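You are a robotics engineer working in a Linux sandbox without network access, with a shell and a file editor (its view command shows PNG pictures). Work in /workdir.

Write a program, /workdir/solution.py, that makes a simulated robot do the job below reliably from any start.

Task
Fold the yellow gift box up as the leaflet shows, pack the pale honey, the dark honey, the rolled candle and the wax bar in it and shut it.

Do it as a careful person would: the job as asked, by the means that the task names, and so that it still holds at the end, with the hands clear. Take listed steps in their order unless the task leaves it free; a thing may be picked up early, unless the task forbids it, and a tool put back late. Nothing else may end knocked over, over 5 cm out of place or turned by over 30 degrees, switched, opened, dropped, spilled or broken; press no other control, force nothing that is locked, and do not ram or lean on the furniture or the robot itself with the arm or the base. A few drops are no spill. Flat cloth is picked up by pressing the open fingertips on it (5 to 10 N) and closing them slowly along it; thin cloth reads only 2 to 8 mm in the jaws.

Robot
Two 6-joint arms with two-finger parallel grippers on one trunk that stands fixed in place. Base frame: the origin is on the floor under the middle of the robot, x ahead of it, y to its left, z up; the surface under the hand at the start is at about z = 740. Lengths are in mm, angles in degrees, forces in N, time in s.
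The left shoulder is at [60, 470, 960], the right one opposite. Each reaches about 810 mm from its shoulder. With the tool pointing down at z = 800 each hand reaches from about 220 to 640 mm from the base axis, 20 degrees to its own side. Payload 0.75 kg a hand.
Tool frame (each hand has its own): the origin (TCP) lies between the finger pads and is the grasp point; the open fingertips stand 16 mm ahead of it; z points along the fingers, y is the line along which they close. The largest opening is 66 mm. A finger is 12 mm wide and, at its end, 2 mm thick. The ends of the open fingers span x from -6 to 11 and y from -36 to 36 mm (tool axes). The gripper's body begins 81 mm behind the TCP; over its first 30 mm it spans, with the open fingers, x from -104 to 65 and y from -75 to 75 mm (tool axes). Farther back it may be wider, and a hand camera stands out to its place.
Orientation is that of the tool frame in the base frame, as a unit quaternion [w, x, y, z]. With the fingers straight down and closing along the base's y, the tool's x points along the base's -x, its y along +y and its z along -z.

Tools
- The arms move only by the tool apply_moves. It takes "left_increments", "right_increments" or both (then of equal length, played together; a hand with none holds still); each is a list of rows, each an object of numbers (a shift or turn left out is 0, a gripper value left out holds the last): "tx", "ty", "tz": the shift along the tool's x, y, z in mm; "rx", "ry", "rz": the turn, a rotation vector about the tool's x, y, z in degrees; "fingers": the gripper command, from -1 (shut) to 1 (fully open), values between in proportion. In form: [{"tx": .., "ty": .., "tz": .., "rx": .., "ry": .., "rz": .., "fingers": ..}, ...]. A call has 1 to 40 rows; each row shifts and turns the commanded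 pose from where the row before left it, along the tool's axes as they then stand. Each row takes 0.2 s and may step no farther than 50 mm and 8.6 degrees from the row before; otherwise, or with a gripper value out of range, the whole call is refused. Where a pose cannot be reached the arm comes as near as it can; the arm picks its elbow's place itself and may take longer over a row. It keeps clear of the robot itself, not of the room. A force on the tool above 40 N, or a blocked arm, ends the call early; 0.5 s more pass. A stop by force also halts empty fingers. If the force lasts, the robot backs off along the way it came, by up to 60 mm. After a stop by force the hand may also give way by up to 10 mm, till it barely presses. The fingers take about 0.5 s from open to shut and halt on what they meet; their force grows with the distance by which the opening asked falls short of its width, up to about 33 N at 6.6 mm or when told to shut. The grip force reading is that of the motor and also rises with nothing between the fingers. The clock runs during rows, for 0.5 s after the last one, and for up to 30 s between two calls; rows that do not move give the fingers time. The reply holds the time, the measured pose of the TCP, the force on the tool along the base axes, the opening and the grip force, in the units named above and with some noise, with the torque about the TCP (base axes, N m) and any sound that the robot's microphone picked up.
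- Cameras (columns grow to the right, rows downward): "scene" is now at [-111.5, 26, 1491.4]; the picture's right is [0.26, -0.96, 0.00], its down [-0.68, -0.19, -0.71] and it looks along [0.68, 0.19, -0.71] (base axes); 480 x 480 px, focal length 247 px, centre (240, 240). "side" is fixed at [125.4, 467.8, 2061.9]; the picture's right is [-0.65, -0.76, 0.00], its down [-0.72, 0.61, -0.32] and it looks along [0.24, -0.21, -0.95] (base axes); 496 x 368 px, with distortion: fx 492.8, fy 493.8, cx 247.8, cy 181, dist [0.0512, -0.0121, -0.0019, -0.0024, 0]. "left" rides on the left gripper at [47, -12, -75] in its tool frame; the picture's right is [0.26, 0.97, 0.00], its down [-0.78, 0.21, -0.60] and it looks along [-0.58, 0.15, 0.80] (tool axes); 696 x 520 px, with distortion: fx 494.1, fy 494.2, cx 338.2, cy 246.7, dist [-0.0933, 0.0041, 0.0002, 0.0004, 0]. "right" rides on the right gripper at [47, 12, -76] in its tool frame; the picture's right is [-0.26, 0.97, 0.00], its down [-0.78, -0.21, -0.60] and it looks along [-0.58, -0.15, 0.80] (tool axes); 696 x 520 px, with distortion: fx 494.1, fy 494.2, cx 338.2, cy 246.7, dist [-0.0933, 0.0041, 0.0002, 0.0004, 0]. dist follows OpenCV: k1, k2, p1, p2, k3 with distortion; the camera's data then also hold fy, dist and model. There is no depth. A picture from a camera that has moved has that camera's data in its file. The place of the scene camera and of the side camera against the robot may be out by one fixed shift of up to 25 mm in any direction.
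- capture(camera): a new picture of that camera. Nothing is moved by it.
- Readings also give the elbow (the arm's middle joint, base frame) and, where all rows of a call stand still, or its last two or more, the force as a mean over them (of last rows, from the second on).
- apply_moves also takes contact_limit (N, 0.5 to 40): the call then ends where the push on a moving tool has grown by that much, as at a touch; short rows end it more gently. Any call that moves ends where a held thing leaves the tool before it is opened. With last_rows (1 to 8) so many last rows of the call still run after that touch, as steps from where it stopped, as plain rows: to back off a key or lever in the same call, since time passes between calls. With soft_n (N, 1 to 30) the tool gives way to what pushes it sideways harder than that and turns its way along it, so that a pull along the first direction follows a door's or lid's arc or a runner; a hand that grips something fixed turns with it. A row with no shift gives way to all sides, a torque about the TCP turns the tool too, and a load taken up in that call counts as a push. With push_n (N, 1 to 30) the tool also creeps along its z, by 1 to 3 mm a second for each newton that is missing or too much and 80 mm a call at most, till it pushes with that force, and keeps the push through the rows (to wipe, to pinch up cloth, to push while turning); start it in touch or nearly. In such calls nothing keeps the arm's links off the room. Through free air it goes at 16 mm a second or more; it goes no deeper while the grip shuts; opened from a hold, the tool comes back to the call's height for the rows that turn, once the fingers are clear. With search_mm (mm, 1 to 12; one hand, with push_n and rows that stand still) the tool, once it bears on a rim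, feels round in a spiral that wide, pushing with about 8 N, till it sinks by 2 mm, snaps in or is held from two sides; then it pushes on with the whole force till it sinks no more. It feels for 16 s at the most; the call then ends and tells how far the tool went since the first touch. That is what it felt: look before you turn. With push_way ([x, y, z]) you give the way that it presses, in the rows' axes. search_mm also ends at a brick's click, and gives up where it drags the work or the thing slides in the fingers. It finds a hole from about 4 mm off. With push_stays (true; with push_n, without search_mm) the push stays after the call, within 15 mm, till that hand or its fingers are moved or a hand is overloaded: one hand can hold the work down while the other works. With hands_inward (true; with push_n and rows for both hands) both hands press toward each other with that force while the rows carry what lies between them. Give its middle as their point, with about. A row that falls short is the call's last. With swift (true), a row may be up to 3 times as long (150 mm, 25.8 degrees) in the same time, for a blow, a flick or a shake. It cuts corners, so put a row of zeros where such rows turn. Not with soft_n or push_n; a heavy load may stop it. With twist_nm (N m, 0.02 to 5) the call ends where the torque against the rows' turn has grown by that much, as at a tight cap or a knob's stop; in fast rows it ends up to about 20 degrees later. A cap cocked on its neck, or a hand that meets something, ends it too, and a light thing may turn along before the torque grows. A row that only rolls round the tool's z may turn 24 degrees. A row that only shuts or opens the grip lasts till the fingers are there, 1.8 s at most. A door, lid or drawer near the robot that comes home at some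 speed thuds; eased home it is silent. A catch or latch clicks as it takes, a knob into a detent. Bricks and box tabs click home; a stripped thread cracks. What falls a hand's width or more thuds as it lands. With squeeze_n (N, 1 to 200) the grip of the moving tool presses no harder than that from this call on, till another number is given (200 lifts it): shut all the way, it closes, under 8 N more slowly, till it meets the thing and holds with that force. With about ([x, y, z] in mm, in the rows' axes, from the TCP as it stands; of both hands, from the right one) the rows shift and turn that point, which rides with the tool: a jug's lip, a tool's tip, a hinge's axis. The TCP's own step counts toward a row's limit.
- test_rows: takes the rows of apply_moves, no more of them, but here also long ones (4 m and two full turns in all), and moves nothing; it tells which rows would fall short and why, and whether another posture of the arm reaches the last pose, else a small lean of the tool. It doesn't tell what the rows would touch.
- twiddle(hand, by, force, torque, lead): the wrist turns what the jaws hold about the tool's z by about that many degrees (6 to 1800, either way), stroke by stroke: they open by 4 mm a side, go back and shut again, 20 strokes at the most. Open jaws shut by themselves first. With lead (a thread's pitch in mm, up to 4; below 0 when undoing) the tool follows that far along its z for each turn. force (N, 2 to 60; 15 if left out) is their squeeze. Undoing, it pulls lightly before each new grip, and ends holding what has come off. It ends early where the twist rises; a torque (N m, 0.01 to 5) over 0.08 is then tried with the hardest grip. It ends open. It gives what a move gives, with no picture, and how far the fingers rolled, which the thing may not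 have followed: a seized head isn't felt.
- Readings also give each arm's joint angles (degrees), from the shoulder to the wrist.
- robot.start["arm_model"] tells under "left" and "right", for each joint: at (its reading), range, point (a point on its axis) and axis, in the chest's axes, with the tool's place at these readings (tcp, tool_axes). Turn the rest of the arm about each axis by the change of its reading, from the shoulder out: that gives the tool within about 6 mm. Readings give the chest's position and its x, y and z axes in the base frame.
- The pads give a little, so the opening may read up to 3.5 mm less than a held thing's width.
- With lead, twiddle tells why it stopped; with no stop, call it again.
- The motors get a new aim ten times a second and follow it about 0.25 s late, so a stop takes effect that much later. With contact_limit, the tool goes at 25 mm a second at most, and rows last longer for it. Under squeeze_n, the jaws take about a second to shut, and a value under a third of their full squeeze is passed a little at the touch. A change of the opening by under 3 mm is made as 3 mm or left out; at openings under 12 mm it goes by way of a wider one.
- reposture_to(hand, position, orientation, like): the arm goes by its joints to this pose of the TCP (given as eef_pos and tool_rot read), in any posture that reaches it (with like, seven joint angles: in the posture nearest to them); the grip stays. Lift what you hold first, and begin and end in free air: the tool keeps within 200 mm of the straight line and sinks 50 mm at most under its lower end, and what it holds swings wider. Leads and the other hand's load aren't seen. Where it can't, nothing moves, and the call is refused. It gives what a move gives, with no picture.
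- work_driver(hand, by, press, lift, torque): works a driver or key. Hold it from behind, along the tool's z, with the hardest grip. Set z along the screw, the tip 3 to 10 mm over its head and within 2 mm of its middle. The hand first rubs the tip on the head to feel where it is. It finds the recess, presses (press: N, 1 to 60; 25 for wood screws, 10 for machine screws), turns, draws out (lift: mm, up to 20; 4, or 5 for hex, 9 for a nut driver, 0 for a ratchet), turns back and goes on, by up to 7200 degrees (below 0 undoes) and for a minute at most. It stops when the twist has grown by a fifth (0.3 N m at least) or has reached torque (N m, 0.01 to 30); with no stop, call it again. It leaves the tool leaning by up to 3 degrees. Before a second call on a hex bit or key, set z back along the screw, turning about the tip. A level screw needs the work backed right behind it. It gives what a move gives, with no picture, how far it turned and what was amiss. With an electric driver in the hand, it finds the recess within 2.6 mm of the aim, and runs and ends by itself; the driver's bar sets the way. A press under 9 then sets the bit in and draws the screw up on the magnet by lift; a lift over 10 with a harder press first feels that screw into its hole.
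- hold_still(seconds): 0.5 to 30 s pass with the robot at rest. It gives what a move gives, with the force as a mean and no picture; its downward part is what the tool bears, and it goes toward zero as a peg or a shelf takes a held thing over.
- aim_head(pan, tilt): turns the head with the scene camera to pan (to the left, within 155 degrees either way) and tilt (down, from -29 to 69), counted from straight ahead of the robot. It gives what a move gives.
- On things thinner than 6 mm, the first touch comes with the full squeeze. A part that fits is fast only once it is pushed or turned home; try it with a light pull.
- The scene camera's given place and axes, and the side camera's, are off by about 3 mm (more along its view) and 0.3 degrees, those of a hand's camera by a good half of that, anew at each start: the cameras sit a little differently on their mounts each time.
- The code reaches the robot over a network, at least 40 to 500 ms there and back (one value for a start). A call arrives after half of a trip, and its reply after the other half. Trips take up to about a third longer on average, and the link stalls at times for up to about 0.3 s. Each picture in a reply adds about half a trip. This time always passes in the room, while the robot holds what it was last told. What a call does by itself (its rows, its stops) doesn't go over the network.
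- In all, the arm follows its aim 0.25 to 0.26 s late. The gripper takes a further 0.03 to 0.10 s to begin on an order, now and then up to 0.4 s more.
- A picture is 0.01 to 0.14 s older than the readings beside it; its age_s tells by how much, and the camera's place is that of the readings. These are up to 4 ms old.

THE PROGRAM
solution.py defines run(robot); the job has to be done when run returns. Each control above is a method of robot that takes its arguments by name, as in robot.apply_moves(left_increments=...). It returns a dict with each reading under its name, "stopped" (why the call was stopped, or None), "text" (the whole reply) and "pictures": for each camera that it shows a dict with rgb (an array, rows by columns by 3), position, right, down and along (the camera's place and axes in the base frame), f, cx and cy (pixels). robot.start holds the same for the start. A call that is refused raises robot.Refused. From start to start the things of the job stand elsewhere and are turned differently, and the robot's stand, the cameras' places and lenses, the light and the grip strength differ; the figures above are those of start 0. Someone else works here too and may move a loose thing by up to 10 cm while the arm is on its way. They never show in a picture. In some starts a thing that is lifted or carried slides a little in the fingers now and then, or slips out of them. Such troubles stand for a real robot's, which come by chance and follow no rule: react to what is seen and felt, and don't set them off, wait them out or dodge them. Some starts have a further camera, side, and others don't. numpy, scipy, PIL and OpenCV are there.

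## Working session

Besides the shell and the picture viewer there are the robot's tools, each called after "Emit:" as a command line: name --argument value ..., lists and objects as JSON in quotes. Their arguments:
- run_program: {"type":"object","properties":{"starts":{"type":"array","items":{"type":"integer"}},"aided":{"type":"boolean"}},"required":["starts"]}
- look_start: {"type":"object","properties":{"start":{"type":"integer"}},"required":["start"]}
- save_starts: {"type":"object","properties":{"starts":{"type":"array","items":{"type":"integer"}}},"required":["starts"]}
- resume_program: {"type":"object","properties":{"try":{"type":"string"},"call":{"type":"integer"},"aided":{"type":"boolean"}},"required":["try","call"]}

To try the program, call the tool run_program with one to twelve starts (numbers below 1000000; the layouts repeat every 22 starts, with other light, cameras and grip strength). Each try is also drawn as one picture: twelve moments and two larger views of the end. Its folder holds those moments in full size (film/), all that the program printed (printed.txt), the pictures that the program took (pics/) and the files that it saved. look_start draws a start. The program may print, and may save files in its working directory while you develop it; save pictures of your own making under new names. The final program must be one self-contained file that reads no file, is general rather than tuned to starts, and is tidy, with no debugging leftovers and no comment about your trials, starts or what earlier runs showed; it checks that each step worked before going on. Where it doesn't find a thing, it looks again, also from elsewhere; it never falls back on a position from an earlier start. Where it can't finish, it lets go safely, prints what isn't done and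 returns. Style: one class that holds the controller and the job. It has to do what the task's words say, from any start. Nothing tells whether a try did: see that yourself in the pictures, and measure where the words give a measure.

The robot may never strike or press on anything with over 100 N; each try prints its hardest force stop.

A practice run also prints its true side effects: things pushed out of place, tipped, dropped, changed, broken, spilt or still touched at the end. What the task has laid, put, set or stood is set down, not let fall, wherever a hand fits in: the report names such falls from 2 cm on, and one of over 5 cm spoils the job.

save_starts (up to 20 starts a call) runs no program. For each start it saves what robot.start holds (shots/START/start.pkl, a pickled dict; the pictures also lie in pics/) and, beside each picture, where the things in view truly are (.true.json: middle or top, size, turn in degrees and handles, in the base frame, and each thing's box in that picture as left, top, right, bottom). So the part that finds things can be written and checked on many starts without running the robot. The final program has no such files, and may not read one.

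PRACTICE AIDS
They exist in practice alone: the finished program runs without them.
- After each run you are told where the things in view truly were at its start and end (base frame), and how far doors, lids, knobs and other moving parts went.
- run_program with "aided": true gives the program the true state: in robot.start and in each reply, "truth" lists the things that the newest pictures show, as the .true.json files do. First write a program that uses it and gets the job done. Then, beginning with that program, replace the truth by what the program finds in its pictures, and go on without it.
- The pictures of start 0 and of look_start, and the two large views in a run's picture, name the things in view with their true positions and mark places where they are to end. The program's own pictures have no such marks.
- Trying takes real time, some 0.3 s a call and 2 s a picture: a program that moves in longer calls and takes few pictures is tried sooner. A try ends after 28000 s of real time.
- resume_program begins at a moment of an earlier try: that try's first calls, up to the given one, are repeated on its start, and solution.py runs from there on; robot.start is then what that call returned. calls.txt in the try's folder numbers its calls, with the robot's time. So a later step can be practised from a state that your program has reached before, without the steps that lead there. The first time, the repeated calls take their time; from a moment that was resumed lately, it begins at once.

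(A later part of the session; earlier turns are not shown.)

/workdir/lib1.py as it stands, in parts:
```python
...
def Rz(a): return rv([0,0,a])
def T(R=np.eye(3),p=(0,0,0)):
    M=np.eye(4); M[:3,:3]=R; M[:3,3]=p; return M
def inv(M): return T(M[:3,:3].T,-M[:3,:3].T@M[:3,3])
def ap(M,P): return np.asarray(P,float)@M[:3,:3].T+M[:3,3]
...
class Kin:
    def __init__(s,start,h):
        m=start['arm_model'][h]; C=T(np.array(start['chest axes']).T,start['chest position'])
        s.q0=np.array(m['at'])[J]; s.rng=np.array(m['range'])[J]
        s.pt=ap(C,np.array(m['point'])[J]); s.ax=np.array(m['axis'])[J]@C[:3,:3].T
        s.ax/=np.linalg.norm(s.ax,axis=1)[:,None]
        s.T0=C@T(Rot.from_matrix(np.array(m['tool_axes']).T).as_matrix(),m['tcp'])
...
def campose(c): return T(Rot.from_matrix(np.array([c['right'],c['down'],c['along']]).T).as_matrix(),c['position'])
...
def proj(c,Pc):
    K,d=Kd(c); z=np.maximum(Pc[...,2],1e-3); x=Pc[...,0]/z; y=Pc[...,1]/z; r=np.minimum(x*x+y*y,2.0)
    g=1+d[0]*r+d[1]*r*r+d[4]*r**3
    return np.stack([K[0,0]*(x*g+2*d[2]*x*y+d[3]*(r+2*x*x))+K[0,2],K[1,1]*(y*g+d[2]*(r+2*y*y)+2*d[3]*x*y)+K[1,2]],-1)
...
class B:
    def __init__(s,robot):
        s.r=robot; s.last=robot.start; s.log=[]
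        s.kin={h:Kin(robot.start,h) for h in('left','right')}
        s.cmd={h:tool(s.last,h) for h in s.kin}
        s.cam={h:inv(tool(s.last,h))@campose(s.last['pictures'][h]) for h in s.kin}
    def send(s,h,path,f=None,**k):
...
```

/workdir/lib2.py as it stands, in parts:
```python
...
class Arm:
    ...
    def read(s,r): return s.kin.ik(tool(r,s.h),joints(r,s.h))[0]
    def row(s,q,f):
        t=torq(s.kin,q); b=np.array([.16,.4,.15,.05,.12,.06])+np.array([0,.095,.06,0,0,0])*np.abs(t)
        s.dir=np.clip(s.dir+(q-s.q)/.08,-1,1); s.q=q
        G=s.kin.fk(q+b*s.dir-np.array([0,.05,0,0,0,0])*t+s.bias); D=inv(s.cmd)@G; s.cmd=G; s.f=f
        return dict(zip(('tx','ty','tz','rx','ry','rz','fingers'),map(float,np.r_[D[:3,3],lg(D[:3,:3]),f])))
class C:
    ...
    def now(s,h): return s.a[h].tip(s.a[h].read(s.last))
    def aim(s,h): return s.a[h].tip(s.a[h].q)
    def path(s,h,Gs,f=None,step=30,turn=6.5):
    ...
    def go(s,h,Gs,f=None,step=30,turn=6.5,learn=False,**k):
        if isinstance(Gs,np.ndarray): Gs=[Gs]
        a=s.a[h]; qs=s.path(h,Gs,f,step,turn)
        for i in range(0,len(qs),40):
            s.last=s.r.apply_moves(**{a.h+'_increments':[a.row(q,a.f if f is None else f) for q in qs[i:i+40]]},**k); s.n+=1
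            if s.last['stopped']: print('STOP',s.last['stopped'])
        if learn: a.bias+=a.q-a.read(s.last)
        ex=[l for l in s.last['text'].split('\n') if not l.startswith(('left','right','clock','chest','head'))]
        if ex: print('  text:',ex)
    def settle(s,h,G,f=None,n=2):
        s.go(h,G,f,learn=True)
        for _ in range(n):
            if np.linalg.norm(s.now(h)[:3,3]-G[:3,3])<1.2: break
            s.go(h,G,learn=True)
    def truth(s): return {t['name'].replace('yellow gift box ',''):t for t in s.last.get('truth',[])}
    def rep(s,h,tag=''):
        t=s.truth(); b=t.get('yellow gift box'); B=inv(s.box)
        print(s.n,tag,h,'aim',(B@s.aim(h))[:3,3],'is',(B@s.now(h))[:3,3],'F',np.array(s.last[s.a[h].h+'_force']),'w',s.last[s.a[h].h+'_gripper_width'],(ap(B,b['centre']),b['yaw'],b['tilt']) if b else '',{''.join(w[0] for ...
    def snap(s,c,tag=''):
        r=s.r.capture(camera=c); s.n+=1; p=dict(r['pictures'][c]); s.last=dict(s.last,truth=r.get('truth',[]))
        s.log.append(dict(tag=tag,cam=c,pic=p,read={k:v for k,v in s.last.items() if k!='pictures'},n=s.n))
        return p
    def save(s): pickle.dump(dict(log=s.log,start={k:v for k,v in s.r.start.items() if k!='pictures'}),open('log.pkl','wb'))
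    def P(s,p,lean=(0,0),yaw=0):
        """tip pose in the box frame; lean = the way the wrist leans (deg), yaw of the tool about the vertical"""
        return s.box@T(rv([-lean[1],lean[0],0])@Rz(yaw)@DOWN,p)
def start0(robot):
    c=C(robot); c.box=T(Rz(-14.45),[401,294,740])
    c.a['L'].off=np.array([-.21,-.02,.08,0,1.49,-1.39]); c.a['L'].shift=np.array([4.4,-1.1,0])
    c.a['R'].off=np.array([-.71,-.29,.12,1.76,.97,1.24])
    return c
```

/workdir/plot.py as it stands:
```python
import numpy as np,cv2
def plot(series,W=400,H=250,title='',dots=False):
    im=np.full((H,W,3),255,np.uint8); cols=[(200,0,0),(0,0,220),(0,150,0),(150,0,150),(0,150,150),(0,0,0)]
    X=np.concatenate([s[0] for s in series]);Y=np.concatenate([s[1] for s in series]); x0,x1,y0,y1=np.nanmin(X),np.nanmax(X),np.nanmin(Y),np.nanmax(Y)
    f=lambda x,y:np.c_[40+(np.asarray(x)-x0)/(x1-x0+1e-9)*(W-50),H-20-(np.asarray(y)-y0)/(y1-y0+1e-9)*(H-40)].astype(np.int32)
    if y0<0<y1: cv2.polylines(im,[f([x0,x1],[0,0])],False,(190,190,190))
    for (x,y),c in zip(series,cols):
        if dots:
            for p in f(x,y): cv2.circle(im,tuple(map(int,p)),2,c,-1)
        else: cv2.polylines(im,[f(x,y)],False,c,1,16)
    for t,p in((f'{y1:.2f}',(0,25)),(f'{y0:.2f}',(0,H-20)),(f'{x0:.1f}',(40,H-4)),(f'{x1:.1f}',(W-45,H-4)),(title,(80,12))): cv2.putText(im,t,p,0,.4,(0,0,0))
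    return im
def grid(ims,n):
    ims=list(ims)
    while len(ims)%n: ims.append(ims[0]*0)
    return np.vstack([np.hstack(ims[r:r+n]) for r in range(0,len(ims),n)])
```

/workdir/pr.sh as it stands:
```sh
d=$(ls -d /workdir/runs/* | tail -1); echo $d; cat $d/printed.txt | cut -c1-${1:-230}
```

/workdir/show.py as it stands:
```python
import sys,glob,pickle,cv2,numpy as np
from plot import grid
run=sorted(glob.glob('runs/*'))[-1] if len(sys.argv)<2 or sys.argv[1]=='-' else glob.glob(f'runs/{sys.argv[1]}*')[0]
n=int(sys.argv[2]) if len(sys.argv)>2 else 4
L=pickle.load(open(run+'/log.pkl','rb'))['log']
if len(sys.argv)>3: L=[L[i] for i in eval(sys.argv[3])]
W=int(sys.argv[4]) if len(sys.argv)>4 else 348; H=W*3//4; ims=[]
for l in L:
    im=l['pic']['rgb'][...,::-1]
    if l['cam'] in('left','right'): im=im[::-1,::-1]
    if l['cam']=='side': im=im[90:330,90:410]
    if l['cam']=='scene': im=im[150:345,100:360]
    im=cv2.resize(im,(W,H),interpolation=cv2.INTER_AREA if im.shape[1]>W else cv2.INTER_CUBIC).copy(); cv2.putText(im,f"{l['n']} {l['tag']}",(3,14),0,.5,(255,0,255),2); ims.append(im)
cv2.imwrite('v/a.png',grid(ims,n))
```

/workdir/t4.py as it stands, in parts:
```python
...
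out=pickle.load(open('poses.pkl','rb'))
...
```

Emit:
run_program --starts '[0]' --aided true

```text
start 0: the program ran to its end; ended at 48 s after 35 calls; force stops 0; side effects: gift right side is still touched; picture: runs/006_start0/film.png
truly, at the start (base frame, mm): yellow gift box middle [401.0, 294.0, 741.0], turned -104.0 degrees; pale honey middle [479.0, -148.0, 767.0], turned 146.0 degrees; yellow gift box inside top [405.0, 293.0, 743.0], turned -104.0 degrees; dark honey middle [413.0, -103.0, 767.0], turned 146.0 degrees; rolled candle middle [536.0, -65.0, 765.0], turned 146.0 degrees; wax bar middle [469.0, -20.0, 758.0], turned -124.0 degrees; yellow gift box right outer wall middle [370.0, 173.0, 741.0], turned to -0.0 degrees (shut 90.0, open 0.0); yellow gift box right front ear middle [288.0, 204.0, 741.0], turned to -0.0 degrees (shut 90.0, open 0.0); honey gift fittings board middle [474.0, -84.0, 744.0], turned 146.0 degrees; yellow gift box right wall top middle [361.0, 139.0, 741.0], turned to 0.0 degrees (shut 90.0, open 0.0); yellow gift box front wall middle [316.0, 316.0, 741.0], turned to 0.0 degrees (shut 90.0, open 0.0); yellow gift box right back ear middle [456.0, 161.0, 741.0], turned to 0.0 degrees (shut 90.0, open 0.0); yellow gift box right inner wall middle [353.0, 106.0, 741.0], turned to 0.0 degrees (shut 90.0, open 0.0); yellow gift box back wall middle [486.0, 272.0, 741.0], turned to -0.0 degrees (shut 90.0, open 0.0); yellow gift box left front ear middle [345.0, 427.0, 741.0], turned to -0.0 degrees (shut 90.0, open 0.0); yellow gift box left outer wall middle [432.0, 415.0, 741.0], turned to -0.0 degrees (shut 90.0, open 0.0)
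truly, at the end (base frame, mm): yellow gift box middle [399.0, 290.0, 741.0], turned -104.0 degrees; pale honey middle [479.0, -148.0, 767.0], turned 146.0 degrees; yellow gift box inside top [403.0, 289.0, 743.0], turned -104.0 degrees; dark honey middle [413.0, -103.0, 767.0], turned 146.0 degrees; rolled candle middle [536.0, -65.0, 765.0], turned 146.0 degrees; wax bar middle [469.0, -20.0, 758.0], turned -124.0 degrees; yellow gift box right outer wall middle [369.0, 169.0, 741.0], turned to -0.0 degrees (shut 90.0, open 0.0); yellow gift box right wall top middle [361.0, 135.0, 741.0], turned to 0.0 degrees (shut 90.0, open 0.0); yellow gift box right inner wall middle [352.0, 102.0, 742.0], turned to -0.0 degrees (shut 90.0, open 0.0); yellow gift box right front ear middle [287.0, 200.0, 742.0], turned to 0.0 degrees (shut 90.0, open 0.0); yellow gift box left inner wall middle [446.0, 479.0, 742.0], turned to -0.0 degrees (shut 90.0, open 0.0); yellow gift box right back ear middle [456.0, 158.0, 742.0], turned to 0.0 degrees (shut 90.0, open 0.0); yellow gift box left wall top middle [438.0, 446.0, 742.0], turned to -0.0 degrees (shut 90.0, open 0.0); yellow gift box left outer wall middle [429.0, 412.0, 742.0], turned to 0.0 degrees (shut 90.0, open 0.0); yellow gift box front wall middle [314.0, 312.0, 742.0], turned to 0.0 degrees (shut 90.0, open 0.0); yellow gift box back wall middle [485.0, 269.0, 741.0], turned to -0.0 degrees (shut 90.0, open 0.0)
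truly, parts that move: yellow gift box right outer wall turns from 90 (shut) to 0 (open) degrees: -0 at the start, -0 to -0 on the way, -0 at the end; yellow gift box right front ear turns from 90 (shut) to 0 (open) degrees: -0 at the start, -0 to -0 on the way, 0 at the end; yellow gift box right wall top turns from 90 (shut) to 0 (open) degrees: 0 at the start, 0 to 0 on the way, 0 at the end; yellow gift box front wall turns from 90 (shut) to 0 (open) degrees: 0 at the start, 0 to 0 on the way, 0 at the end; yellow gift box right back ear turns from 90 (shut) to 0 (open) degrees: 0 at the start, 0 to 0 on the way, 0 at the end; yellow gift box right inner wall turns from 90 (shut) to 0 (open) degrees: 0 at the start, 0 to 0 on the way, -0 at the end; yellow gift box back wall turns from 90 (shut) to 0 (open) degrees: -0 at the start, -0 to -0 on the way, -0 at the end; yellow gift box left front ear turns from 90 (shut) to 0 (open) degrees: -0 at the start, -0 to -0 on the way, 0 at the end
1.]), -104.0, 0) {}
7 free L aim [ -0. 228.  -2.] is [  3.4 233.4   4.6] F [ 8.4  3.1 -4.9] w 0.0 (array([ 0., -0.,  1.]), -104.0, 0) {}
8 free L aim [ -0. 223.  -2.] is [  3.3 228.4   4.1] F [ 7.8  2.3 -4.4] w 0.0 (array([ 0., -0.,  1.]), -104.0, 0) {}
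9 free L aim [ -0. 221.   1.] is [  3.7 226.6   7.2] F [ 8.1  2.2 -5.3] w 0.0 (array([ 0., -0.,  1.]), -104.0, 0) {}
10 free L aim [ -0. 219.   5.] is [  4.2 225.5  11.2] F [ 8.6  2.1 -5.5] w 0.0 (array([ 0., -0.,  1.]), -104.0, 0) {}
11 free L aim [ -0. 217.  10.] is [  5.  224.2  16.2] F [ 6.9  1.7 -6.2] w 0.0 (array([ 0., -0.,  1.]), -104.0, 0) {}
12 free L aim [ -0. 214.  20.] is [  4.8 220.8  25.6] F [ 7.3  1.7 -5.4] w 0.0 (array([ 0., -0.,  1.]), -104.0, 0) {}
13  L aim [ -0. 214.  20.] is [  4.8 220.8  25.6] F [ 7.3  1.7 -5.4] w 0.0 (array([ 0., -0.,  1.]), -104.0, 0) {}
15  L aim [ -0. 260.  30.] is [  2.2 265.6  36. ] F [-6.4 -3.1  1.8] w 0.0 (array([ 0., -0.,  1.]), -104.0, 0) {}
19  R aim [  -0. -130.   15.] is [   1.5 -129.4   13.8] F [-1.  -2.6  1.8] w 0.0 (array([ 0., -0.,  1.]), -104.0, 0) {}
20  R aim [   0. -130.   -8.] is [   1.  -125.1    6.5] F [ -4.7 -10.8   7.7] w 0.0 (array([ 0., -0.,  1.]), -104.0, 0) {}
23 down L aim [ -0. 236.  -2.] is [ -0.2 233.4  -0.1] F [-13.4  -3.   10.2] w 0.0 (array([0., 0., 1.]), -104.0, 0) {}
24 held L aim [ -0. 228.  -2.] is [  0.6 231.5   0.2] F [ 7.6  6.2 -2.2] w 0.0 (array([0., 0., 1.]), -104.0, 0) {}
25 held L aim [ -0. 222.  -2.] is [  0.9 225.5   0.3] F [ 7.5  5.5 -1.3] w 0.0 (array([0., 0., 1.]), -104.0, 0) {}
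26 held L aim [ -0. 220.   1.] is [ -1.2 222.    1. ] F [ 9.2  4.9 -5.1] w 0.0 (array([-0.2, -3.2,  1. ]), -104.0, 0) {}
27 held L aim [ -0. 218.   5.] is [ -1.  217.1   3.7] F [ 7.8  3.4 -5.6] w 0.0 (array([-1. , -4.4,  1. ]), -104.0, 0) {}
28 held L aim [ -0. 216.  10.] is [  0.3 216.1   8.8] F [ 6.8  1.6 -5.4] w 0.0 (array([-1. , -4.4,  1. ]), -104.0, 0) {}
29 held L aim [ -0. 212.  20.] is [  1.5 212.6  18.8] F [ 7.2  2.4 -5.4] w 0.0 (array([-1. , -4.4,  1. ]), -104.0, 0) {}
30 held L aim [ -0. 205.  30.] is [  0.9 205.   29.7] F [ 6.1  2.2 -4.7] w 0.0 (array([-1. , -4.4,  1. ]), -104.0, 0) {}
32  L aim [ -0. 205.  30.] is [  0.9 205.   29.7] F [ 6.1  2.2 -4.7] w 0.0 (array([-1. , -4.4,  1. ]), -104.0, 0) {}
33  L aim [ -0. 205.  30.] is [  0.9 205.   29.7] F [ 6.1  2.2 -4.7] w 0.0 (array([-1. , -4.4,  1. ]), -104.0, 0) {}
35  L aim [ -0. 260.  30.] is [  1.7 259.7  29.4] F [-8.  -3.3  2. ] w 0.0 (array([-1. , -4.4,  1. ]), -104.0, 0) {}
```

```bash
cd /workdir; sh pr.sh; python3 show.py
```

```text
/workdir/runs/006_start0
5  L aim [ -0. 236.  12.] is [ -2.  233.9   8. ] F [-0.3 -0.9  0.3] w 0.0 (array([ 0., -0.,  1.]), -104.0, 0) {}
6 down L aim [ -0. 236.  -2.] is [  4.1 239.1   4.7] F [-4.4 -1.3  3.5] w 0.0 (array([ 0., -0.,  1.]), -104.0, 0) {}
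7 free L aim [ -0. 228.  -2.] is [  3.4 233.4   4.6] F [ 8.4  3.1 -4.9] w 0.0 (array([ 0., -0.,  1.]), -104.0, 0) {}
8 free L aim [ -0. 223.  -2.] is [  3.3 228.4   4.1] F [ 7.8  2.3 -4.4] w 0.0 (array([ 0., -0.,  1.]), -104.0, 0) {}
9 free L aim [ -0. 221.   1.] is [  3.7 226.6   7.2] F [ 8.1  2.2 -5.3] w 0.0 (array([ 0., -0.,  1.]), -104.0, 0) {}
10 free L aim [ -0. 219.   5.] is [  4.2 225.5  11.2] F [ 8.6  2.1 -5.5] w 0.0 (array([ 0., -0.,  1.]), -104.0, 0) {}
11 free L aim [ -0. 217.  10.] is [  5.  224.2  16.2] F [ 6.9  1.7 -6.2] w 0.0 (array([ 0., -0.,  1.]), -104.0, 0) {}
12 free L aim [ -0. 214.  20.] is [  4.8 220.8  25.6] F [ 7.3  1.7 -5.4] w 0.0 (array([ 0., -0.,  1.]), -104.0, 0) {}
13  L aim [ -0. 214.  20.] is [  4.8 220.8  25.6] F [ 7.3  1.7 -5.4] w 0.0 (array([ 0., -0.,  1.]), -104.0, 0) {}
15  L aim [ -0. 260.  30.] is [  2.2 265.6  36. ] F [-6.4 -3.1  1.8] w 0.0 (array([ 0., -0.,  1.]), -104.0, 0) {}
19  R aim [  -0. -130.   15.] is [   1.5 -129.4   13.8] F [-1.  -2.6  1.8] w 0.0 (array([ 0., -0.,  1.]), -104.0, 0) {}
20  R aim [   0. -130.   -8.] is [   1.  -125.1    6.5] F [ -4.7 -10.8   7.7] w 0.0 (array([ 0., -0.,  1.]), -104.0, 0) {}
23 down L aim [ -0. 236.  -2.] is [ -0.2 233.4  -0.1] F [-13.4  -3.   10.2] w 0.0 (array([0., 0., 1.]), -104.0, 0) {}
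24 held L aim [ -0. 228.  -2.] is [  0.6 231.5   0.2] F [ 7.6  6.2 -2.2] w 0.0 (array([0., 0., 1.]), -104.0, 0) {}
25 held L aim [ -0. 222.  -2.] is [  0.9 225.5   0.3] F [ 7.5  5.5 -1.3] w 0.0 (array([0., 0., 1.]), -104.0, 0) {}
26 held L aim [ -0. 220.   1.] is [ -1.2 222.    1. ] F [ 9.2  4.9 -5.1] w 0.0 (array([-0.2, -3.2,  1. ]), -104.0, 0) {}
27 held L aim [ -0. 218.   5.] is [ -1.  217.1   3.7] F [ 7.8  3.4 -5.6] w 0.0 (array([-1. , -4.4,  1. ]), -104.0, 0) {}
28 held L aim [ -0. 216.  10.] is [  0.3 216.1   8.8] F [ 6.8  1.6 -5.4] w 0.0 (array([-1. , -4.4,  1. ]), -104.0, 0) {}
29 held L aim [ -0. 212.  20.] is [  1.5 212.6  18.8] F [ 7.2  2.4 -5.4] w 0.0 (array([-1. , -4.4,  1. ]), -104.0, 0) {}
30 held L aim [ -0. 205.  30.] is [  0.9 205.   29.7] F [ 6.1  2.2 -4.7] w 0.0 (array([-1. , -4.4,  1. ]), -104.0, 0) {}
32  L aim [ -0. 205.  30.] is [  0.9 205.   29.7] F [ 6.1  2.2 -4.7] w 0.0 (array([-1. , -4.4,  1. ]), -104.0, 0) {}
33  L aim [ -0. 205.  30.] is [  0.9 205.   29.7] F [ 6.1  2.2 -4.7] w 0.0 (array([-1. , -4.4,  1. ]), -104.0, 0) {}
35  L aim [ -0. 260.  30.] is [  1.7 259.7  29.4] F [-8.  -3.3  2. ] w 0.0 (array([-1. , -4.4,  1. ]), -104.0, 0) {}
```

View /workdir/v/a.png

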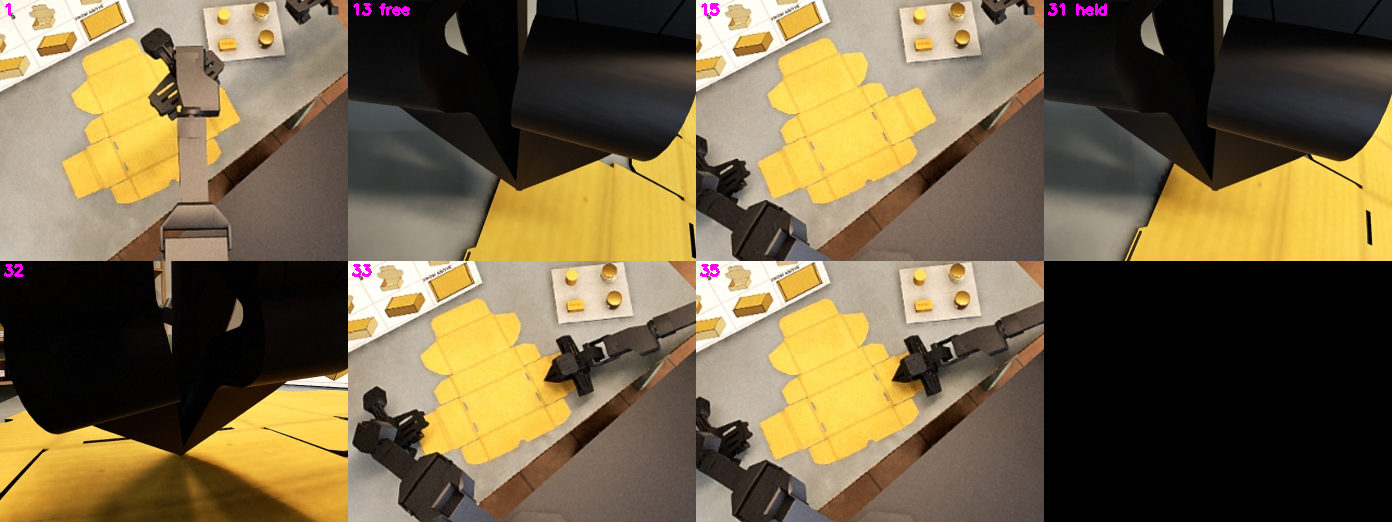

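```bash
cd /workdir; python3 - <<'E'
s=open('lib2.py').read()
s=s.replace("s.dir=np.clip(s.dir+(q-s.q)/.08,-1,1); s.q=q","mv=np.abs(q-s.est)>.04; s.dir=np.where(mv,np.sign(q-s.est),s.dir); s.est=np.where(mv,q,s.est); s.q=q")
s=s.replace("a=s.a[h]; qs=s.path(h,Gs,f,step,turn)","a=s.a[h]; qs=s.path(h,Gs,f,step,turn); q0=a.read(s.last); a.est=q0.copy()")
s=s.replace("if learn: a.bias+=a.q-a.read(s.last)","if learn:\n            q1=a.read(s.last); a.bias+=np.where((np.abs(q1-q0)>.25)|((a.q-q1)*a.dir>0),.7,0)*(a.q-q1)")
s=s.replace("""        print(s.n,tag,h,'aim',(B@s.aim(h))[:3,3],'is',(B@s.now(h))[:3,3],'F',np.array(s.last[s.a[h].h+'_force']),'w',s.last[s.a[h].h+'_gripper_width'],(ap(B,b['centre']),b['yaw'],b['tilt']) if b else '',""",
"""        print(s.n,tag,h,(B@s.aim(h))[:3,3],'e',(B@s.now(h)-B@s.aim(h))[:3,3],'w',s.last[s.a[h].h+'_gripper_width'],'box',*((ap(B,b['centre']).round(),int(b['yaw']),b['tilt']) if b else ''),""")
s=s.replace("""def start0(""","""    def Pf(s,p,lean,yaw,dy):
        return s.P(p,lean,yaw)@T(p=[0,-dy,0])
    def rebox(s):
        t=s.truth(); A=[];Bq=[]
        for n,p in PIV.items():
            if n in t and abs(t[n]['now'])<400: A.append(p); Bq.append(t[n]['pivot'][:2])
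        b=t['yellow gift box']; A.append((0,0)); Bq.append(b['centre'][:2]); A=np.array(A,float);Bq=np.array(Bq)
        a=A-A.mean(0);q=Bq-Bq.mean(0); num=(a[:,0]*q[:,1]-a[:,1]*q[:,0]).sum(); den=(a*q).sum(); y=np.radians(b['yaw']+90)
        R=Rz(np.degrees(np.arctan2(num+3e3*np.sin(y),den+3e3*np.cos(y)))); s.box=T(R,np.r_[Bq.mean(0)-R[:2,:2]@A.mean(0),740])
PIV={'right outer wall':(0,-93.3),'left outer wall':(0,93.3),'front wall':(-56.5,0),'back wall':(56.5,0)}
def start0(""")
s=s.replace("    def save(s):","    def save(s):",1)
s=s.replace("import","import")
s="import builtins\n_out=[]\ndef print(*a): _out.append(' '.join(map(str,a))); open('out.txt','w').write('\\n'.join(_out)+'\\n')\n"+s
open('lib2.py','w').write(s)
E
cat > pr.sh <<'E'
d=$(ls -d /workdir/runs/* | tail -1); echo $d; cat $d/out.txt | sed 's/  */ /g' | cut -c1-${1:-230}
E
cat lib1.py lib2.py > solution.py; cat >> solution.py <<'E'
def run(robot):
    c=start0(robot); P=c.P; Pf=c.Pf
    c.go('L',P([0,290,120],(0,25),0),1,learn=True)
    c.snap('side')
    c.go('R',P([0,-130,100],(-10,-45),90),-1,learn=True); c.settle('R',P([0,-130,15],(-10,-45),90)); c.rep('R'); c.go('R',P([0,-130,-15],(-10,-45),90),step=5); c.rep('R')
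    for tilt,f in((10,1),(30,1),(50,1),(10,-1),(45,-1)):
        c.rebox(); dy=33 if f>0 else 0
        c.settle('L',Pf([0,236,12],(0,tilt),0,dy),f); c.rep('L',f'--- {tilt} {f}'); c.go('L',Pf([0,236,-2],(0,tilt),0,dy),step=5)
        for y,z in((228,-2),(220,-2),(218,1),(217,4),(216,10),(212,20)):
            c.go('L',Pf([0,y,z],(0,tilt),0,dy),step=3); c.rep('L',f'{y} {z}')
        c.rep('R')
        c.snap('left',f'{tilt} {f}'); c.go('L',Pf([0,260,30],(0,tilt),0,dy),learn=True);  c.snap('side'); c.rep('L')
    c.save()
E
```

```text
(no output)
```

Emit:
run_program --starts '[0]' --aided true

```text
start 0: the program ran to its end; ended at 95 s after 69 calls; force stops 0; side effects: gift right side is still touched; picture: runs/007_start0/film.png
truly, at the start (base frame, mm): yellow gift box middle [401.0, 294.0, 741.0], turned -104.0 degrees; pale honey middle [479.0, -148.0, 767.0], turned 146.0 degrees; yellow gift box inside top [405.0, 293.0, 743.0], turned -104.0 degrees; dark honey middle [413.0, -103.0, 767.0], turned 146.0 degrees; rolled candle middle [536.0, -65.0, 765.0], turned 146.0 degrees; wax bar middle [469.0, -20.0, 758.0], turned -124.0 degrees; yellow gift box right outer wall middle [370.0, 173.0, 741.0], turned to -0.0 degrees (shut 90.0, open 0.0); yellow gift box right front ear middle [288.0, 204.0, 741.0], turned to -0.0 degrees (shut 90.0, open 0.0); honey gift fittings board middle [474.0, -84.0, 744.0], turned 146.0 degrees; yellow gift box right wall top middle [361.0, 139.0, 741.0], turned to 0.0 degrees (shut 90.0, open 0.0); yellow gift box front wall middle [316.0, 316.0, 741.0], turned to 0.0 degrees (shut 90.0, open 0.0); yellow gift box right back ear middle [456.0, 161.0, 741.0], turned to 0.0 degrees (shut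 90.0, open 0.0); yellow gift box right inner wall middle [353.0, 106.0, 741.0], turned to 0.0 degrees (shut 90.0, open 0.0); yellow gift box back wall middle [486.0, 272.0, 741.0], turned to -0.0 degrees (shut 90.0, open 0.0); yellow gift box left front ear middle [345.0, 427.0, 741.0], turned to -0.0 degrees (shut 90.0, open 0.0); yellow gift box left outer wall middle [432.0, 415.0, 741.0], turned to -0.0 degrees (shut 90.0, open 0.0)
truly, at the end (base frame, mm): yellow gift box middle [396.0, 283.0, 741.0], turned -103.0 degrees; pale honey middle [479.0, -148.0, 767.0], turned 146.0 degrees; yellow gift box inside top [400.0, 282.0, 743.0], turned -103.0 degrees; dark honey middle [413.0, -103.0, 767.0], turned 146.0 degrees; rolled candle middle [536.0, -65.0, 765.0], turned 146.0 degrees; wax bar middle [469.0, -20.0, 758.0], turned -124.0 degrees; yellow gift box right outer wall middle [367.0, 161.0, 741.0], turned to -0.0 degrees (shut 90.0, open 0.0); yellow gift box right wall top middle [359.0, 127.0, 741.0], turned to 0.0 degrees (shut 90.0, open 0.0); yellow gift box right inner wall middle [351.0, 94.0, 742.0], turned to -0.0 degrees (shut 90.0, open 0.0); yellow gift box right front ear middle [285.0, 191.0, 742.0], turned to 0.2 degrees (shut 90.0, open 0.0); yellow gift box left inner wall middle [441.0, 471.0, 743.0], turned to 1.1 degrees (shut 90.0, open 0.0); yellow gift box right back ear middle [454.0, 151.0, 742.0], turned to 0.2 degrees (shut 90.0, open 0.0); yellow gift box left wall top middle [433.0, 438.0, 742.0], turned to 1.2 degrees (shut 90.0, open 0.0); yellow gift box front wall middle [311.0, 303.0, 742.0], turned to 0.0 degrees (shut 90.0, open 0.0); yellow gift box back wall middle [482.0, 262.0, 741.0], turned to -0.0 degrees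 (shut 90.0, open 0.0); yellow gift box left outer wall middle [425.0, 404.0, 742.0], turned to 0.1 degrees (shut 90.0, open 0.0)
truly, parts that move: yellow gift box right outer wall turns from 90 (shut) to 0 (open) degrees: -0 at the start, -0 to -0 on the way, -0 at the end; yellow gift box right front ear turns from 90 (shut) to 0 (open) degrees: -0 at the start, -0 to 0.2 on the way, 0.2 at the end; yellow gift box right wall top turns from 90 (shut) to 0 (open) degrees: 0 at the start, 0 to 0 on the way, 0 at the end; yellow gift box front wall turns from 90 (shut) to 0 (open) degrees: 0 at the start, 0 to 0 on the way, 0 at the end; yellow gift box right back ear turns from 90 (shut) to 0 (open) degrees: 0 at the start, 0 to 0.2 on the way, 0.2 at the end; yellow gift box right inner wall turns from 90 (shut) to 0 (open) degrees: 0 at the start, 0 to 0 on the way, -0 at the end; yellow gift box back wall turns from 90 (shut) to 0 (open) degrees: -0 at the start, -0 to -0 on the way, -0 at the end; yellow gift box left front ear turns from 90 (shut) to 0 (open) degrees: -0 at the start, -0 to -0 on the way, -0 at the end
```

```bash
cd /workdir; sh pr.sh; python3 show.py - 5 "[1,3,5,7,9]"
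```

```text
/workdir/runs/007_start0
6 R [ -0. -130. 15.] e [-0.2 -0.3 0.1] w 0.0 box [ 0. -0. 1.] -104 0 {}
7 R [ 0. -130. -15.] e [ 1.4 9.6 21.5] w 0.0 box [ 0. -0. 1.] -104 0 {}
9 --- 10 1 L [ -0. 203.5 17.7] e [-0.5 -0.8 -0.2] w 66.1 box [ 0. -0. 1.] -104 0 {}
11 228 -2 L [ -0. 195.5 3.7] e [1.4 6.3 2.2] w 66.1 box [ 0. -0. 1.] -104 0 {}
12 220 -2 L [ -0. 187.5 3.7] e [2.9 5.1 2.5] w 66.1 box [ 0. -0. 1.] -104 0 {}
13 218 1 L [ -0. 185.5 6.7] e [1.8 5.5 0.3] w 66.1 box [-1. -0. 2.] -104 0 {}
14 217 4 L [ -0. 184.5 9.7] e [ 2.1 6.1 -0.2] w 66.1 box [-1. -0. 2.] -104 0 {'low': 1.5}
15 216 10 L [ -0. 183.5 15.7] e [ 1.1 6.6 -0.7] w 66.1 box [-1. -0. 2.] -104 0 {'liw': 1.2, 'lwt': 1.4, 'low': 2.6}
16 212 20 L [ -0. 179.5 25.7] e [1.9 7.5 0.4] w 66.1 box [-0. -2. 1.] -104 0 {'liw': 4.3, 'lwt': 4.7, 'low': 4.6}
16 R [ -0.4 -130.1 -15. ] e [ 1.5 9.9 21.5] w 0.0 box [-0. -2. 1.] -104 0 {'liw': 4.3, 'lwt': 4.7, 'low': 4.6}
19 L [ -0. 227.5 35.7] e [ 0.4 2.2 -1.5] w 66.1 box [-1. -3. 2.] -104 0 {'liw': 0.6}
22 --- 30 1 L [ -0. 207.4 28.5] e [0.9 0.3 0.8] w 66.1 box [-1. 0. 2.] -104 0 {'liw': 0.6}
24 228 -2 L [ -0. 199.4 14.5] e [1.2 3.1 2.7] w 66.1 box [-1. 0. 2.] -104 0 {'liw': 0.6}
25 220 -2 L [ -0. 191.4 14.5] e [0.6 3.8 2.8] w 66.1 box [-1. 0. 2.] -104 0 {'liw': 0.6}
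26 218 1 L [ -0. 189.4 17.5] e [0.3 5.5 0.3] w 66.1 box [-0. -1. 2.] -104 0 {'liw': 0.6}
27 217 4 L [ -0. 188.4 20.5] e [-0.2 5.4 -0.3] w 66.1 box [-0. -2. 2.] -104 0 {'liw': 0.6, 'low': 1.3}
28 216 10 L [ -0. 187.4 26.5] e [ 0.1 5.4 -0.2] w 66.1 box [-0. -2. 2.] -104 0 {'liw': 1.3, 'lwt': 1.6, 'low': 3.1}
29 212 20 L [ -0. 183.4 36.5] e [ 1.2 5. -0.2] w 66.1 box [ 0. -3. 2.] -104 0 {'liw': 4.1, 'lwt': 4.6, 'low': 6.3}
29 R [ -0.2 -127.3 -15. ] e [ 1.4 10. 21.6] w 0.0 box [ 0. -3. 2.] -104 0 {'liw': 4.1, 'lwt': 4.6, 'low': 6.3}
32 L [ -0. 231.4 46.5] e [ 0.3 -0.7 -1.5] w 66.1 box [ 0. -3. 2.] -104 0 {'liw': 0.7}
34 --- 50 1 L [ -0. 214.8 37.3] e [-0.2 -0.4 -0.1] w 66.1 box [0. 0. 2.] -104 0 {'liw': 0.7}
36 228 -2 L [ -0. 206.8 23.3] e [-0.5 3.1 3.5] w 66.1 box [0. 0. 2.] -104 0 {'liw': 0.7}
37 220 -2 L [ -0. 198.8 23.3] e [-0.3 3.8 3.5] w 66.1 box [0. 0. 2.] -104 0 {'liw': 0.7}
38 218 1 L [ -0. 196.8 26.3] e [-0.3 4.9 1.4] w 66.1 box [ 0. -1. 2.] -104 0 {'liw': 0.6}
39 217 4 L [ -0. 195.8 29.3] e [-1.9 4.5 -0.3] w 66.1 box [-0. -2. 2.] -104 0 {'liw': 0.6, 'low': 1.0}
40 216 10 L [ -0. 194.8 35.3] e [-0.6 0.8 -0.6] w 66.1 box [-0. -2. 2.] -104 0 {'liw': 0.6}
41 212 20 L [ -0. 190.8 45.3] e [-1.2 0.7 -0.3] w 66.1 box [-0. -2. 1.] -104 0 {'liw': 0.6}
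41 R [ -0.1 -124.6 -15. ] e [ 1.4 10.2 21.2] w 0.0 box [-0. -2. 1.] -104 0 {'liw': 0.6}
44 L [ -0. 238.8 55.3] e [-1.8 -0.5 -1. ] w 66.1 box [-0. -2. 1.] -104 0 {'liw': 0.6}
46 --- 10 -1 L [ 0. 236. 12.] e [-0.1 -0.2 0.6] w 0.0 box [ 0. -0. 1.] -104 0 {'liw': 0.6}
48 228 -2 L [ -0. 228. -2.] e [1.1 4.3 2.2] w 0.0 box [ 0. -0. 1.] -104 0 {'liw': 0.6}
49 220 -2 L [ -0. 220. -2.] e [1.6 5.5 2.3] w 0.0 box [ 0. -0. 1.] -104 0 {'liw': 0.6}
50 218 1 L [ -0. 218. 1.] e [0.5 6.7 1.8] w 0.0 box [-1. -0. 2.] -104 0 {'liw': 1.1, 'lwt': 1.2, 'low': 0.8}
51 217 4 L [ -0. 217. 4.] e [1.2 7.4 1.8] w 0.0 box [-1. -1. 1.] -104 0 {'liw': 1.9, 'lwt': 2.0, 'low': 1.3}
52 216 10 L [ -0. 216. 10.] e [1.3 7.3 1.8] w 0.0 box [-1. -1. 1.] -104 0 {'liw': 3.2, 'lwt': 3.4, 'low': 2.6}
53 212 20 L [ -0. 212. 20.] e [1.1 8.1 1.3] w 0.0 box [-1. -2. 1.] -104 0 {'liw': 5.3, 'lwt': 5.7, 'low': 4.8}
53 R [ -0.7 -122.5 -15. ] e [ 1.4 10.3 21.2] w 0.0 box [-1. -2. 1.] -104 0 {'liw': 5.3, 'lwt': 5.7, 'low': 4.8}
56 L [ -0. 260. 30.] e [0.7 0.8 0.1] w 0.0 box [-1. -2. 2.] -104 0 {'liw': 0.6}
59 --- 45 -1 L [ -0. 236. 12.] e [ 0. -0.3 0.8] w 0.0 box [-0. 0. 2.] -104 0 {'liw': 0.6}
61 228 -2 L [ -0. 228. -2.] e [0.6 4.6 2.6] w 0.0 box [-0. 0. 2.] -104 0 {'liw': 0.6}
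62 220 -2 L [ -0. 220. -2.] e [0.5 4.7 2.4] w 0.0 box [-0. 0. 2.] -104 0 {'liw': 0.6}
63 218 1 L [ -0. 218. 1.] e [-0.2 6.4 0.3] w 0.0 box [ 0. -1. 2.] -103 0 {'liw': 0.6}
64 217 4 L [ -0. 217. 4.] e [-0.3 5.6 0.8] w 0.0 box [-1. -2. 2.] -103 0 {'liw': 0.6, 'lwt': 0.6, 'low': 1.6}
65 216 10 L [ -0. 216. 10.] e [ 0.5 0.7 -1. ] w 0.0 box [-1. -2. 1.] -103 0 {'liw': 1.1, 'lwt': 1.2}
66 212 20 L [ -0. 212. 20.] e [ 0.4 0.3 -1.5] w 0.0 box [-1. -2. 1.] -103 0 {'liw': 1.1, 'lwt': 1.2}
66 R [ 0. -119.9 -15. ] e [ 1.5 10.4 21.2] w 0.0 box [-1. -2. 1.] -103 0 {'liw': 1.1, 'lwt': 1.2}
69 L [ -0. 260. 30.] e [ 0.6 -0.2 -0.7] w 0.0 box [-1. -2. 1.] -103 0 {'liw': 1.1, 'lwt': 1.2}
```

View /workdir/v/a.png

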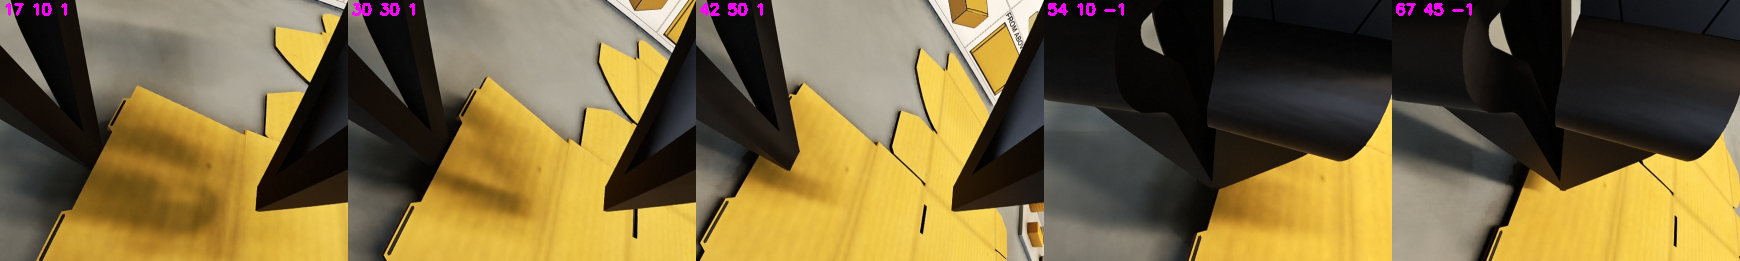

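```bash
cd /workdir; python3 - <<'E'
from lib1 import *
from plot import grid
import json,glob
def top(pic,z,s=.4):
    Y,X=np.meshgrid(np.arange(950,-550,-1/s),np.arange(900,-100,-1/s))
    P=ap(inv(campose(pic)),np.stack([X,Y,X*0+z],-1)); uv=proj(pic,P).astype(np.float32)
    im=cv2.remap(pic['rgb'][...,::-1].copy(),uv[...,0],uv[...,1],cv2.INTER_CUBIC)
    for x in(100,200,300): cv2.line(im,(0,int((900-x)*s)),(600,int((900-x)*s)),(255,0,255),1)
    for y in(0,470): cv2.line(im,(int((950-y)*s),0),(int((950-y)*s),400),(255,0,255),1)
    return im
ims=[]
for i,c,z in((0,'scene',833),(0,'side',833),(3,'scene',833),(15,'side',740),(11,'side',740),(14,'side',740),(2,'side',740),(9,'side',740),(16,'side',740)):
    S=pickle.load(open(f'shots/{i}/start.pkl','rb')); im=top(S['pictures'].get(c,S['pictures']['scene']),z); cv2.putText(im,f'{i} {c} {z}',(3,14),0,.5,(0,0,255),2); ims.append(im)
cv2.imwrite('v/a.png',grid(ims,3))
print([i for i in range(20) if 'side' in pickle.load(open(f'shots/{i}/start.pkl','rb'))['pictures']])
for i in range(20):
    S=pickle.load(open(f'shots/{i}/start.pkl','rb')); p=S['pictures']; print(i,S['left_eef_pos'],S['right_eef_pos'],S['chest position'],p['scene']['position'],p['scene']['f'],p['left']['f'],p['left']['rgb'].shape[:2],S['left_tool_rot'])
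E
```

```text
[0, 1, 2, 3, 4, 5, 6, 7, 8, 9, 10, 11, 12, 13, 14, 15, 16, 17, 18, 19]
0 [352.4, 227.0, 1047.2] [339.7, -101.9, 1030.3] [-0.0, 0.1, 960.2] [-111.5   26.  1491.4] 246.7 494.1 (520, 696) [-0.003, 0.0, 1.0, 0.004]
1 [334.1, 251.3, 1068.6] [340.1, -98.3, 988.1] [-0.1, 0.1, 959.9] [-124.9   15.2 1472. ] 201.5 494.1 (520, 696) [-0.005, 0.0, 1.0, 0.003]
2 [393.2, 392.7, 981.2] [289.9, -4.6, 1033.0] [0.1, -0.1, 960.1] [-118.2   36.6 1487. ] 203.1 494.1 (520, 696) [-0.005, 0.0, 1.0, 0.002]
3 [407.3, 344.4, 1040.6] [352.5, -31.9, 1003.8] [0.1, 0.2, 960.0] [-139.2    8.2 1459.1] 182.4 494.1 (520, 696) [-0.007, 0.0, 1.0, 0.003]
4 [312.6, 167.9, 1077.4] [336.6, -108.8, 1001.8] [0.3, 0.1, 960.0] [-122.6   13.4 1474. ] 216.4 494.1 (520, 696) [-0.004, 0.001, 1.0, 0.004]
5 [417.2, 327.3, 1065.6] [447.6, -722.7, 940.7] [-0.1, 0.0, 960.2] [-135.4   13.7 1462.6] 235.7 494.1 (520, 696) [-0.005, 0.001, 1.0, 0.002]
6 [407.8, 398.9, 1044.4] [393.6, -607.1, 934.5] [-0.1, 0.2, 959.9] [-116.9   46.5 1495.2] 194.5 494.1 (520, 696) [-0.005, 0.002, 1.0, 0.002]
7 [320.8, 151.9, 1042.8] [337.1, -107.5, 1049.3] [0.1, -0.1, 959.9] [-104.4   17.3 1500. ] 179.6 494.1 (520, 696) [-0.004, 0.0, 1.0, 0.005]
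8 [418.7, 220.2, 985.9] [368.2, -197.4, 1015.2] [-0.0, 0.0, 960.1] [-117.3    4.7 1478.9] 225.8 494.1 (520, 696) [-0.004, 0.0, 1.0, 0.004]
9 [365.3, 204.3, 1042.2] [266.1, -117.2, 1065.6] [0.1, 0.2, 959.8] [-128.1    5.9 1467.8] 213.0 494.1 (520, 696) [-0.004, 0.001, 1.0, 0.004]
10 [324.6, 142.1, 1022.8] [388.9, -152.6, 971.1] [-0.0, 0.0, 960.0] [-109.9   11.4 1489.4] 195.8 494.1 (520, 696) [-0.003, 0.0, 1.0, 0.004]
11 [348.5, 63.1, 1030.2] [340.9, -305.7, 1060.3] [-0.2, -0.0, 960.1] [-136.8  -19.5 1462.6] 208.4 494.1 (520, 696) [-0.004, 0.0, 1.0, 0.007]
12 [318.5, 155.0, 1067.1] [357.8, -679.3, 1042.5] [-0.1, 0.0, 960.0] [-104.7   10.5 1497.7] 178.8 494.1 (520, 696) [-0.004, 0.001, 1.0, 0.004]
13 [455.4, 388.3, 974.4] [289.9, -4.4, 1040.7] [0.1, 0.0, 960.1] [-116.5   43.5 1493.7] 214.2 494.1 (520, 696) [-0.006, 0.001, 1.0, 0.002]
14 [358.5, 430.4, 1026.3] [288.0, 25.0, 944.9] [0.1, 0.3, 959.9] [-115.2   36.3 1490.9] 200.2 494.1 (520, 696) [-0.005, 0.0, 1.0, 0.001]
15 [421.8, 326.9, 996.0] [281.5, -69.6, 1061.0] [-0.1, -0.0, 959.8] [-135.5   24.6 1464.9] 215.2 494.1 (520, 696) [-0.005, 0.0, 1.0, 0.003]
16 [394.2, 284.2, 1037.7] [332.5, -122.4, 1011.2] [0.1, -0.0, 960.2] [-132.8   11.1 1464.4] 208.3 494.1 (520, 696) [-0.005, 0.001, 1.0, 0.003]
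17 [350.2, 228.7, 1007.7] [370.5, -653.4, 933.1] [-0.0, -0.1, 959.8] [-136.5   31.2 1466. ] 179.7 494.1 (520, 696) [-0.004, 0.001, 1.0, 0.004]
18 [385.4, 161.4, 979.1] [277.9, -83.6, 1063.8] [-0.2, -0.2, 960.1] [-116.1   -0.4 1480.2] 240.2 494.1 (520, 696) [-0.004, 0.001, 1.0, 0.004]
19 [411.3, 336.8, 1031.2] [289.7, -16.6, 1066.0] [0.1, 0.1, 960.0] [-125.5   10.1 1470.7] 180.7 494.1 (520, 696) [-0.005, 0.001, 1.0, 0.003]
```

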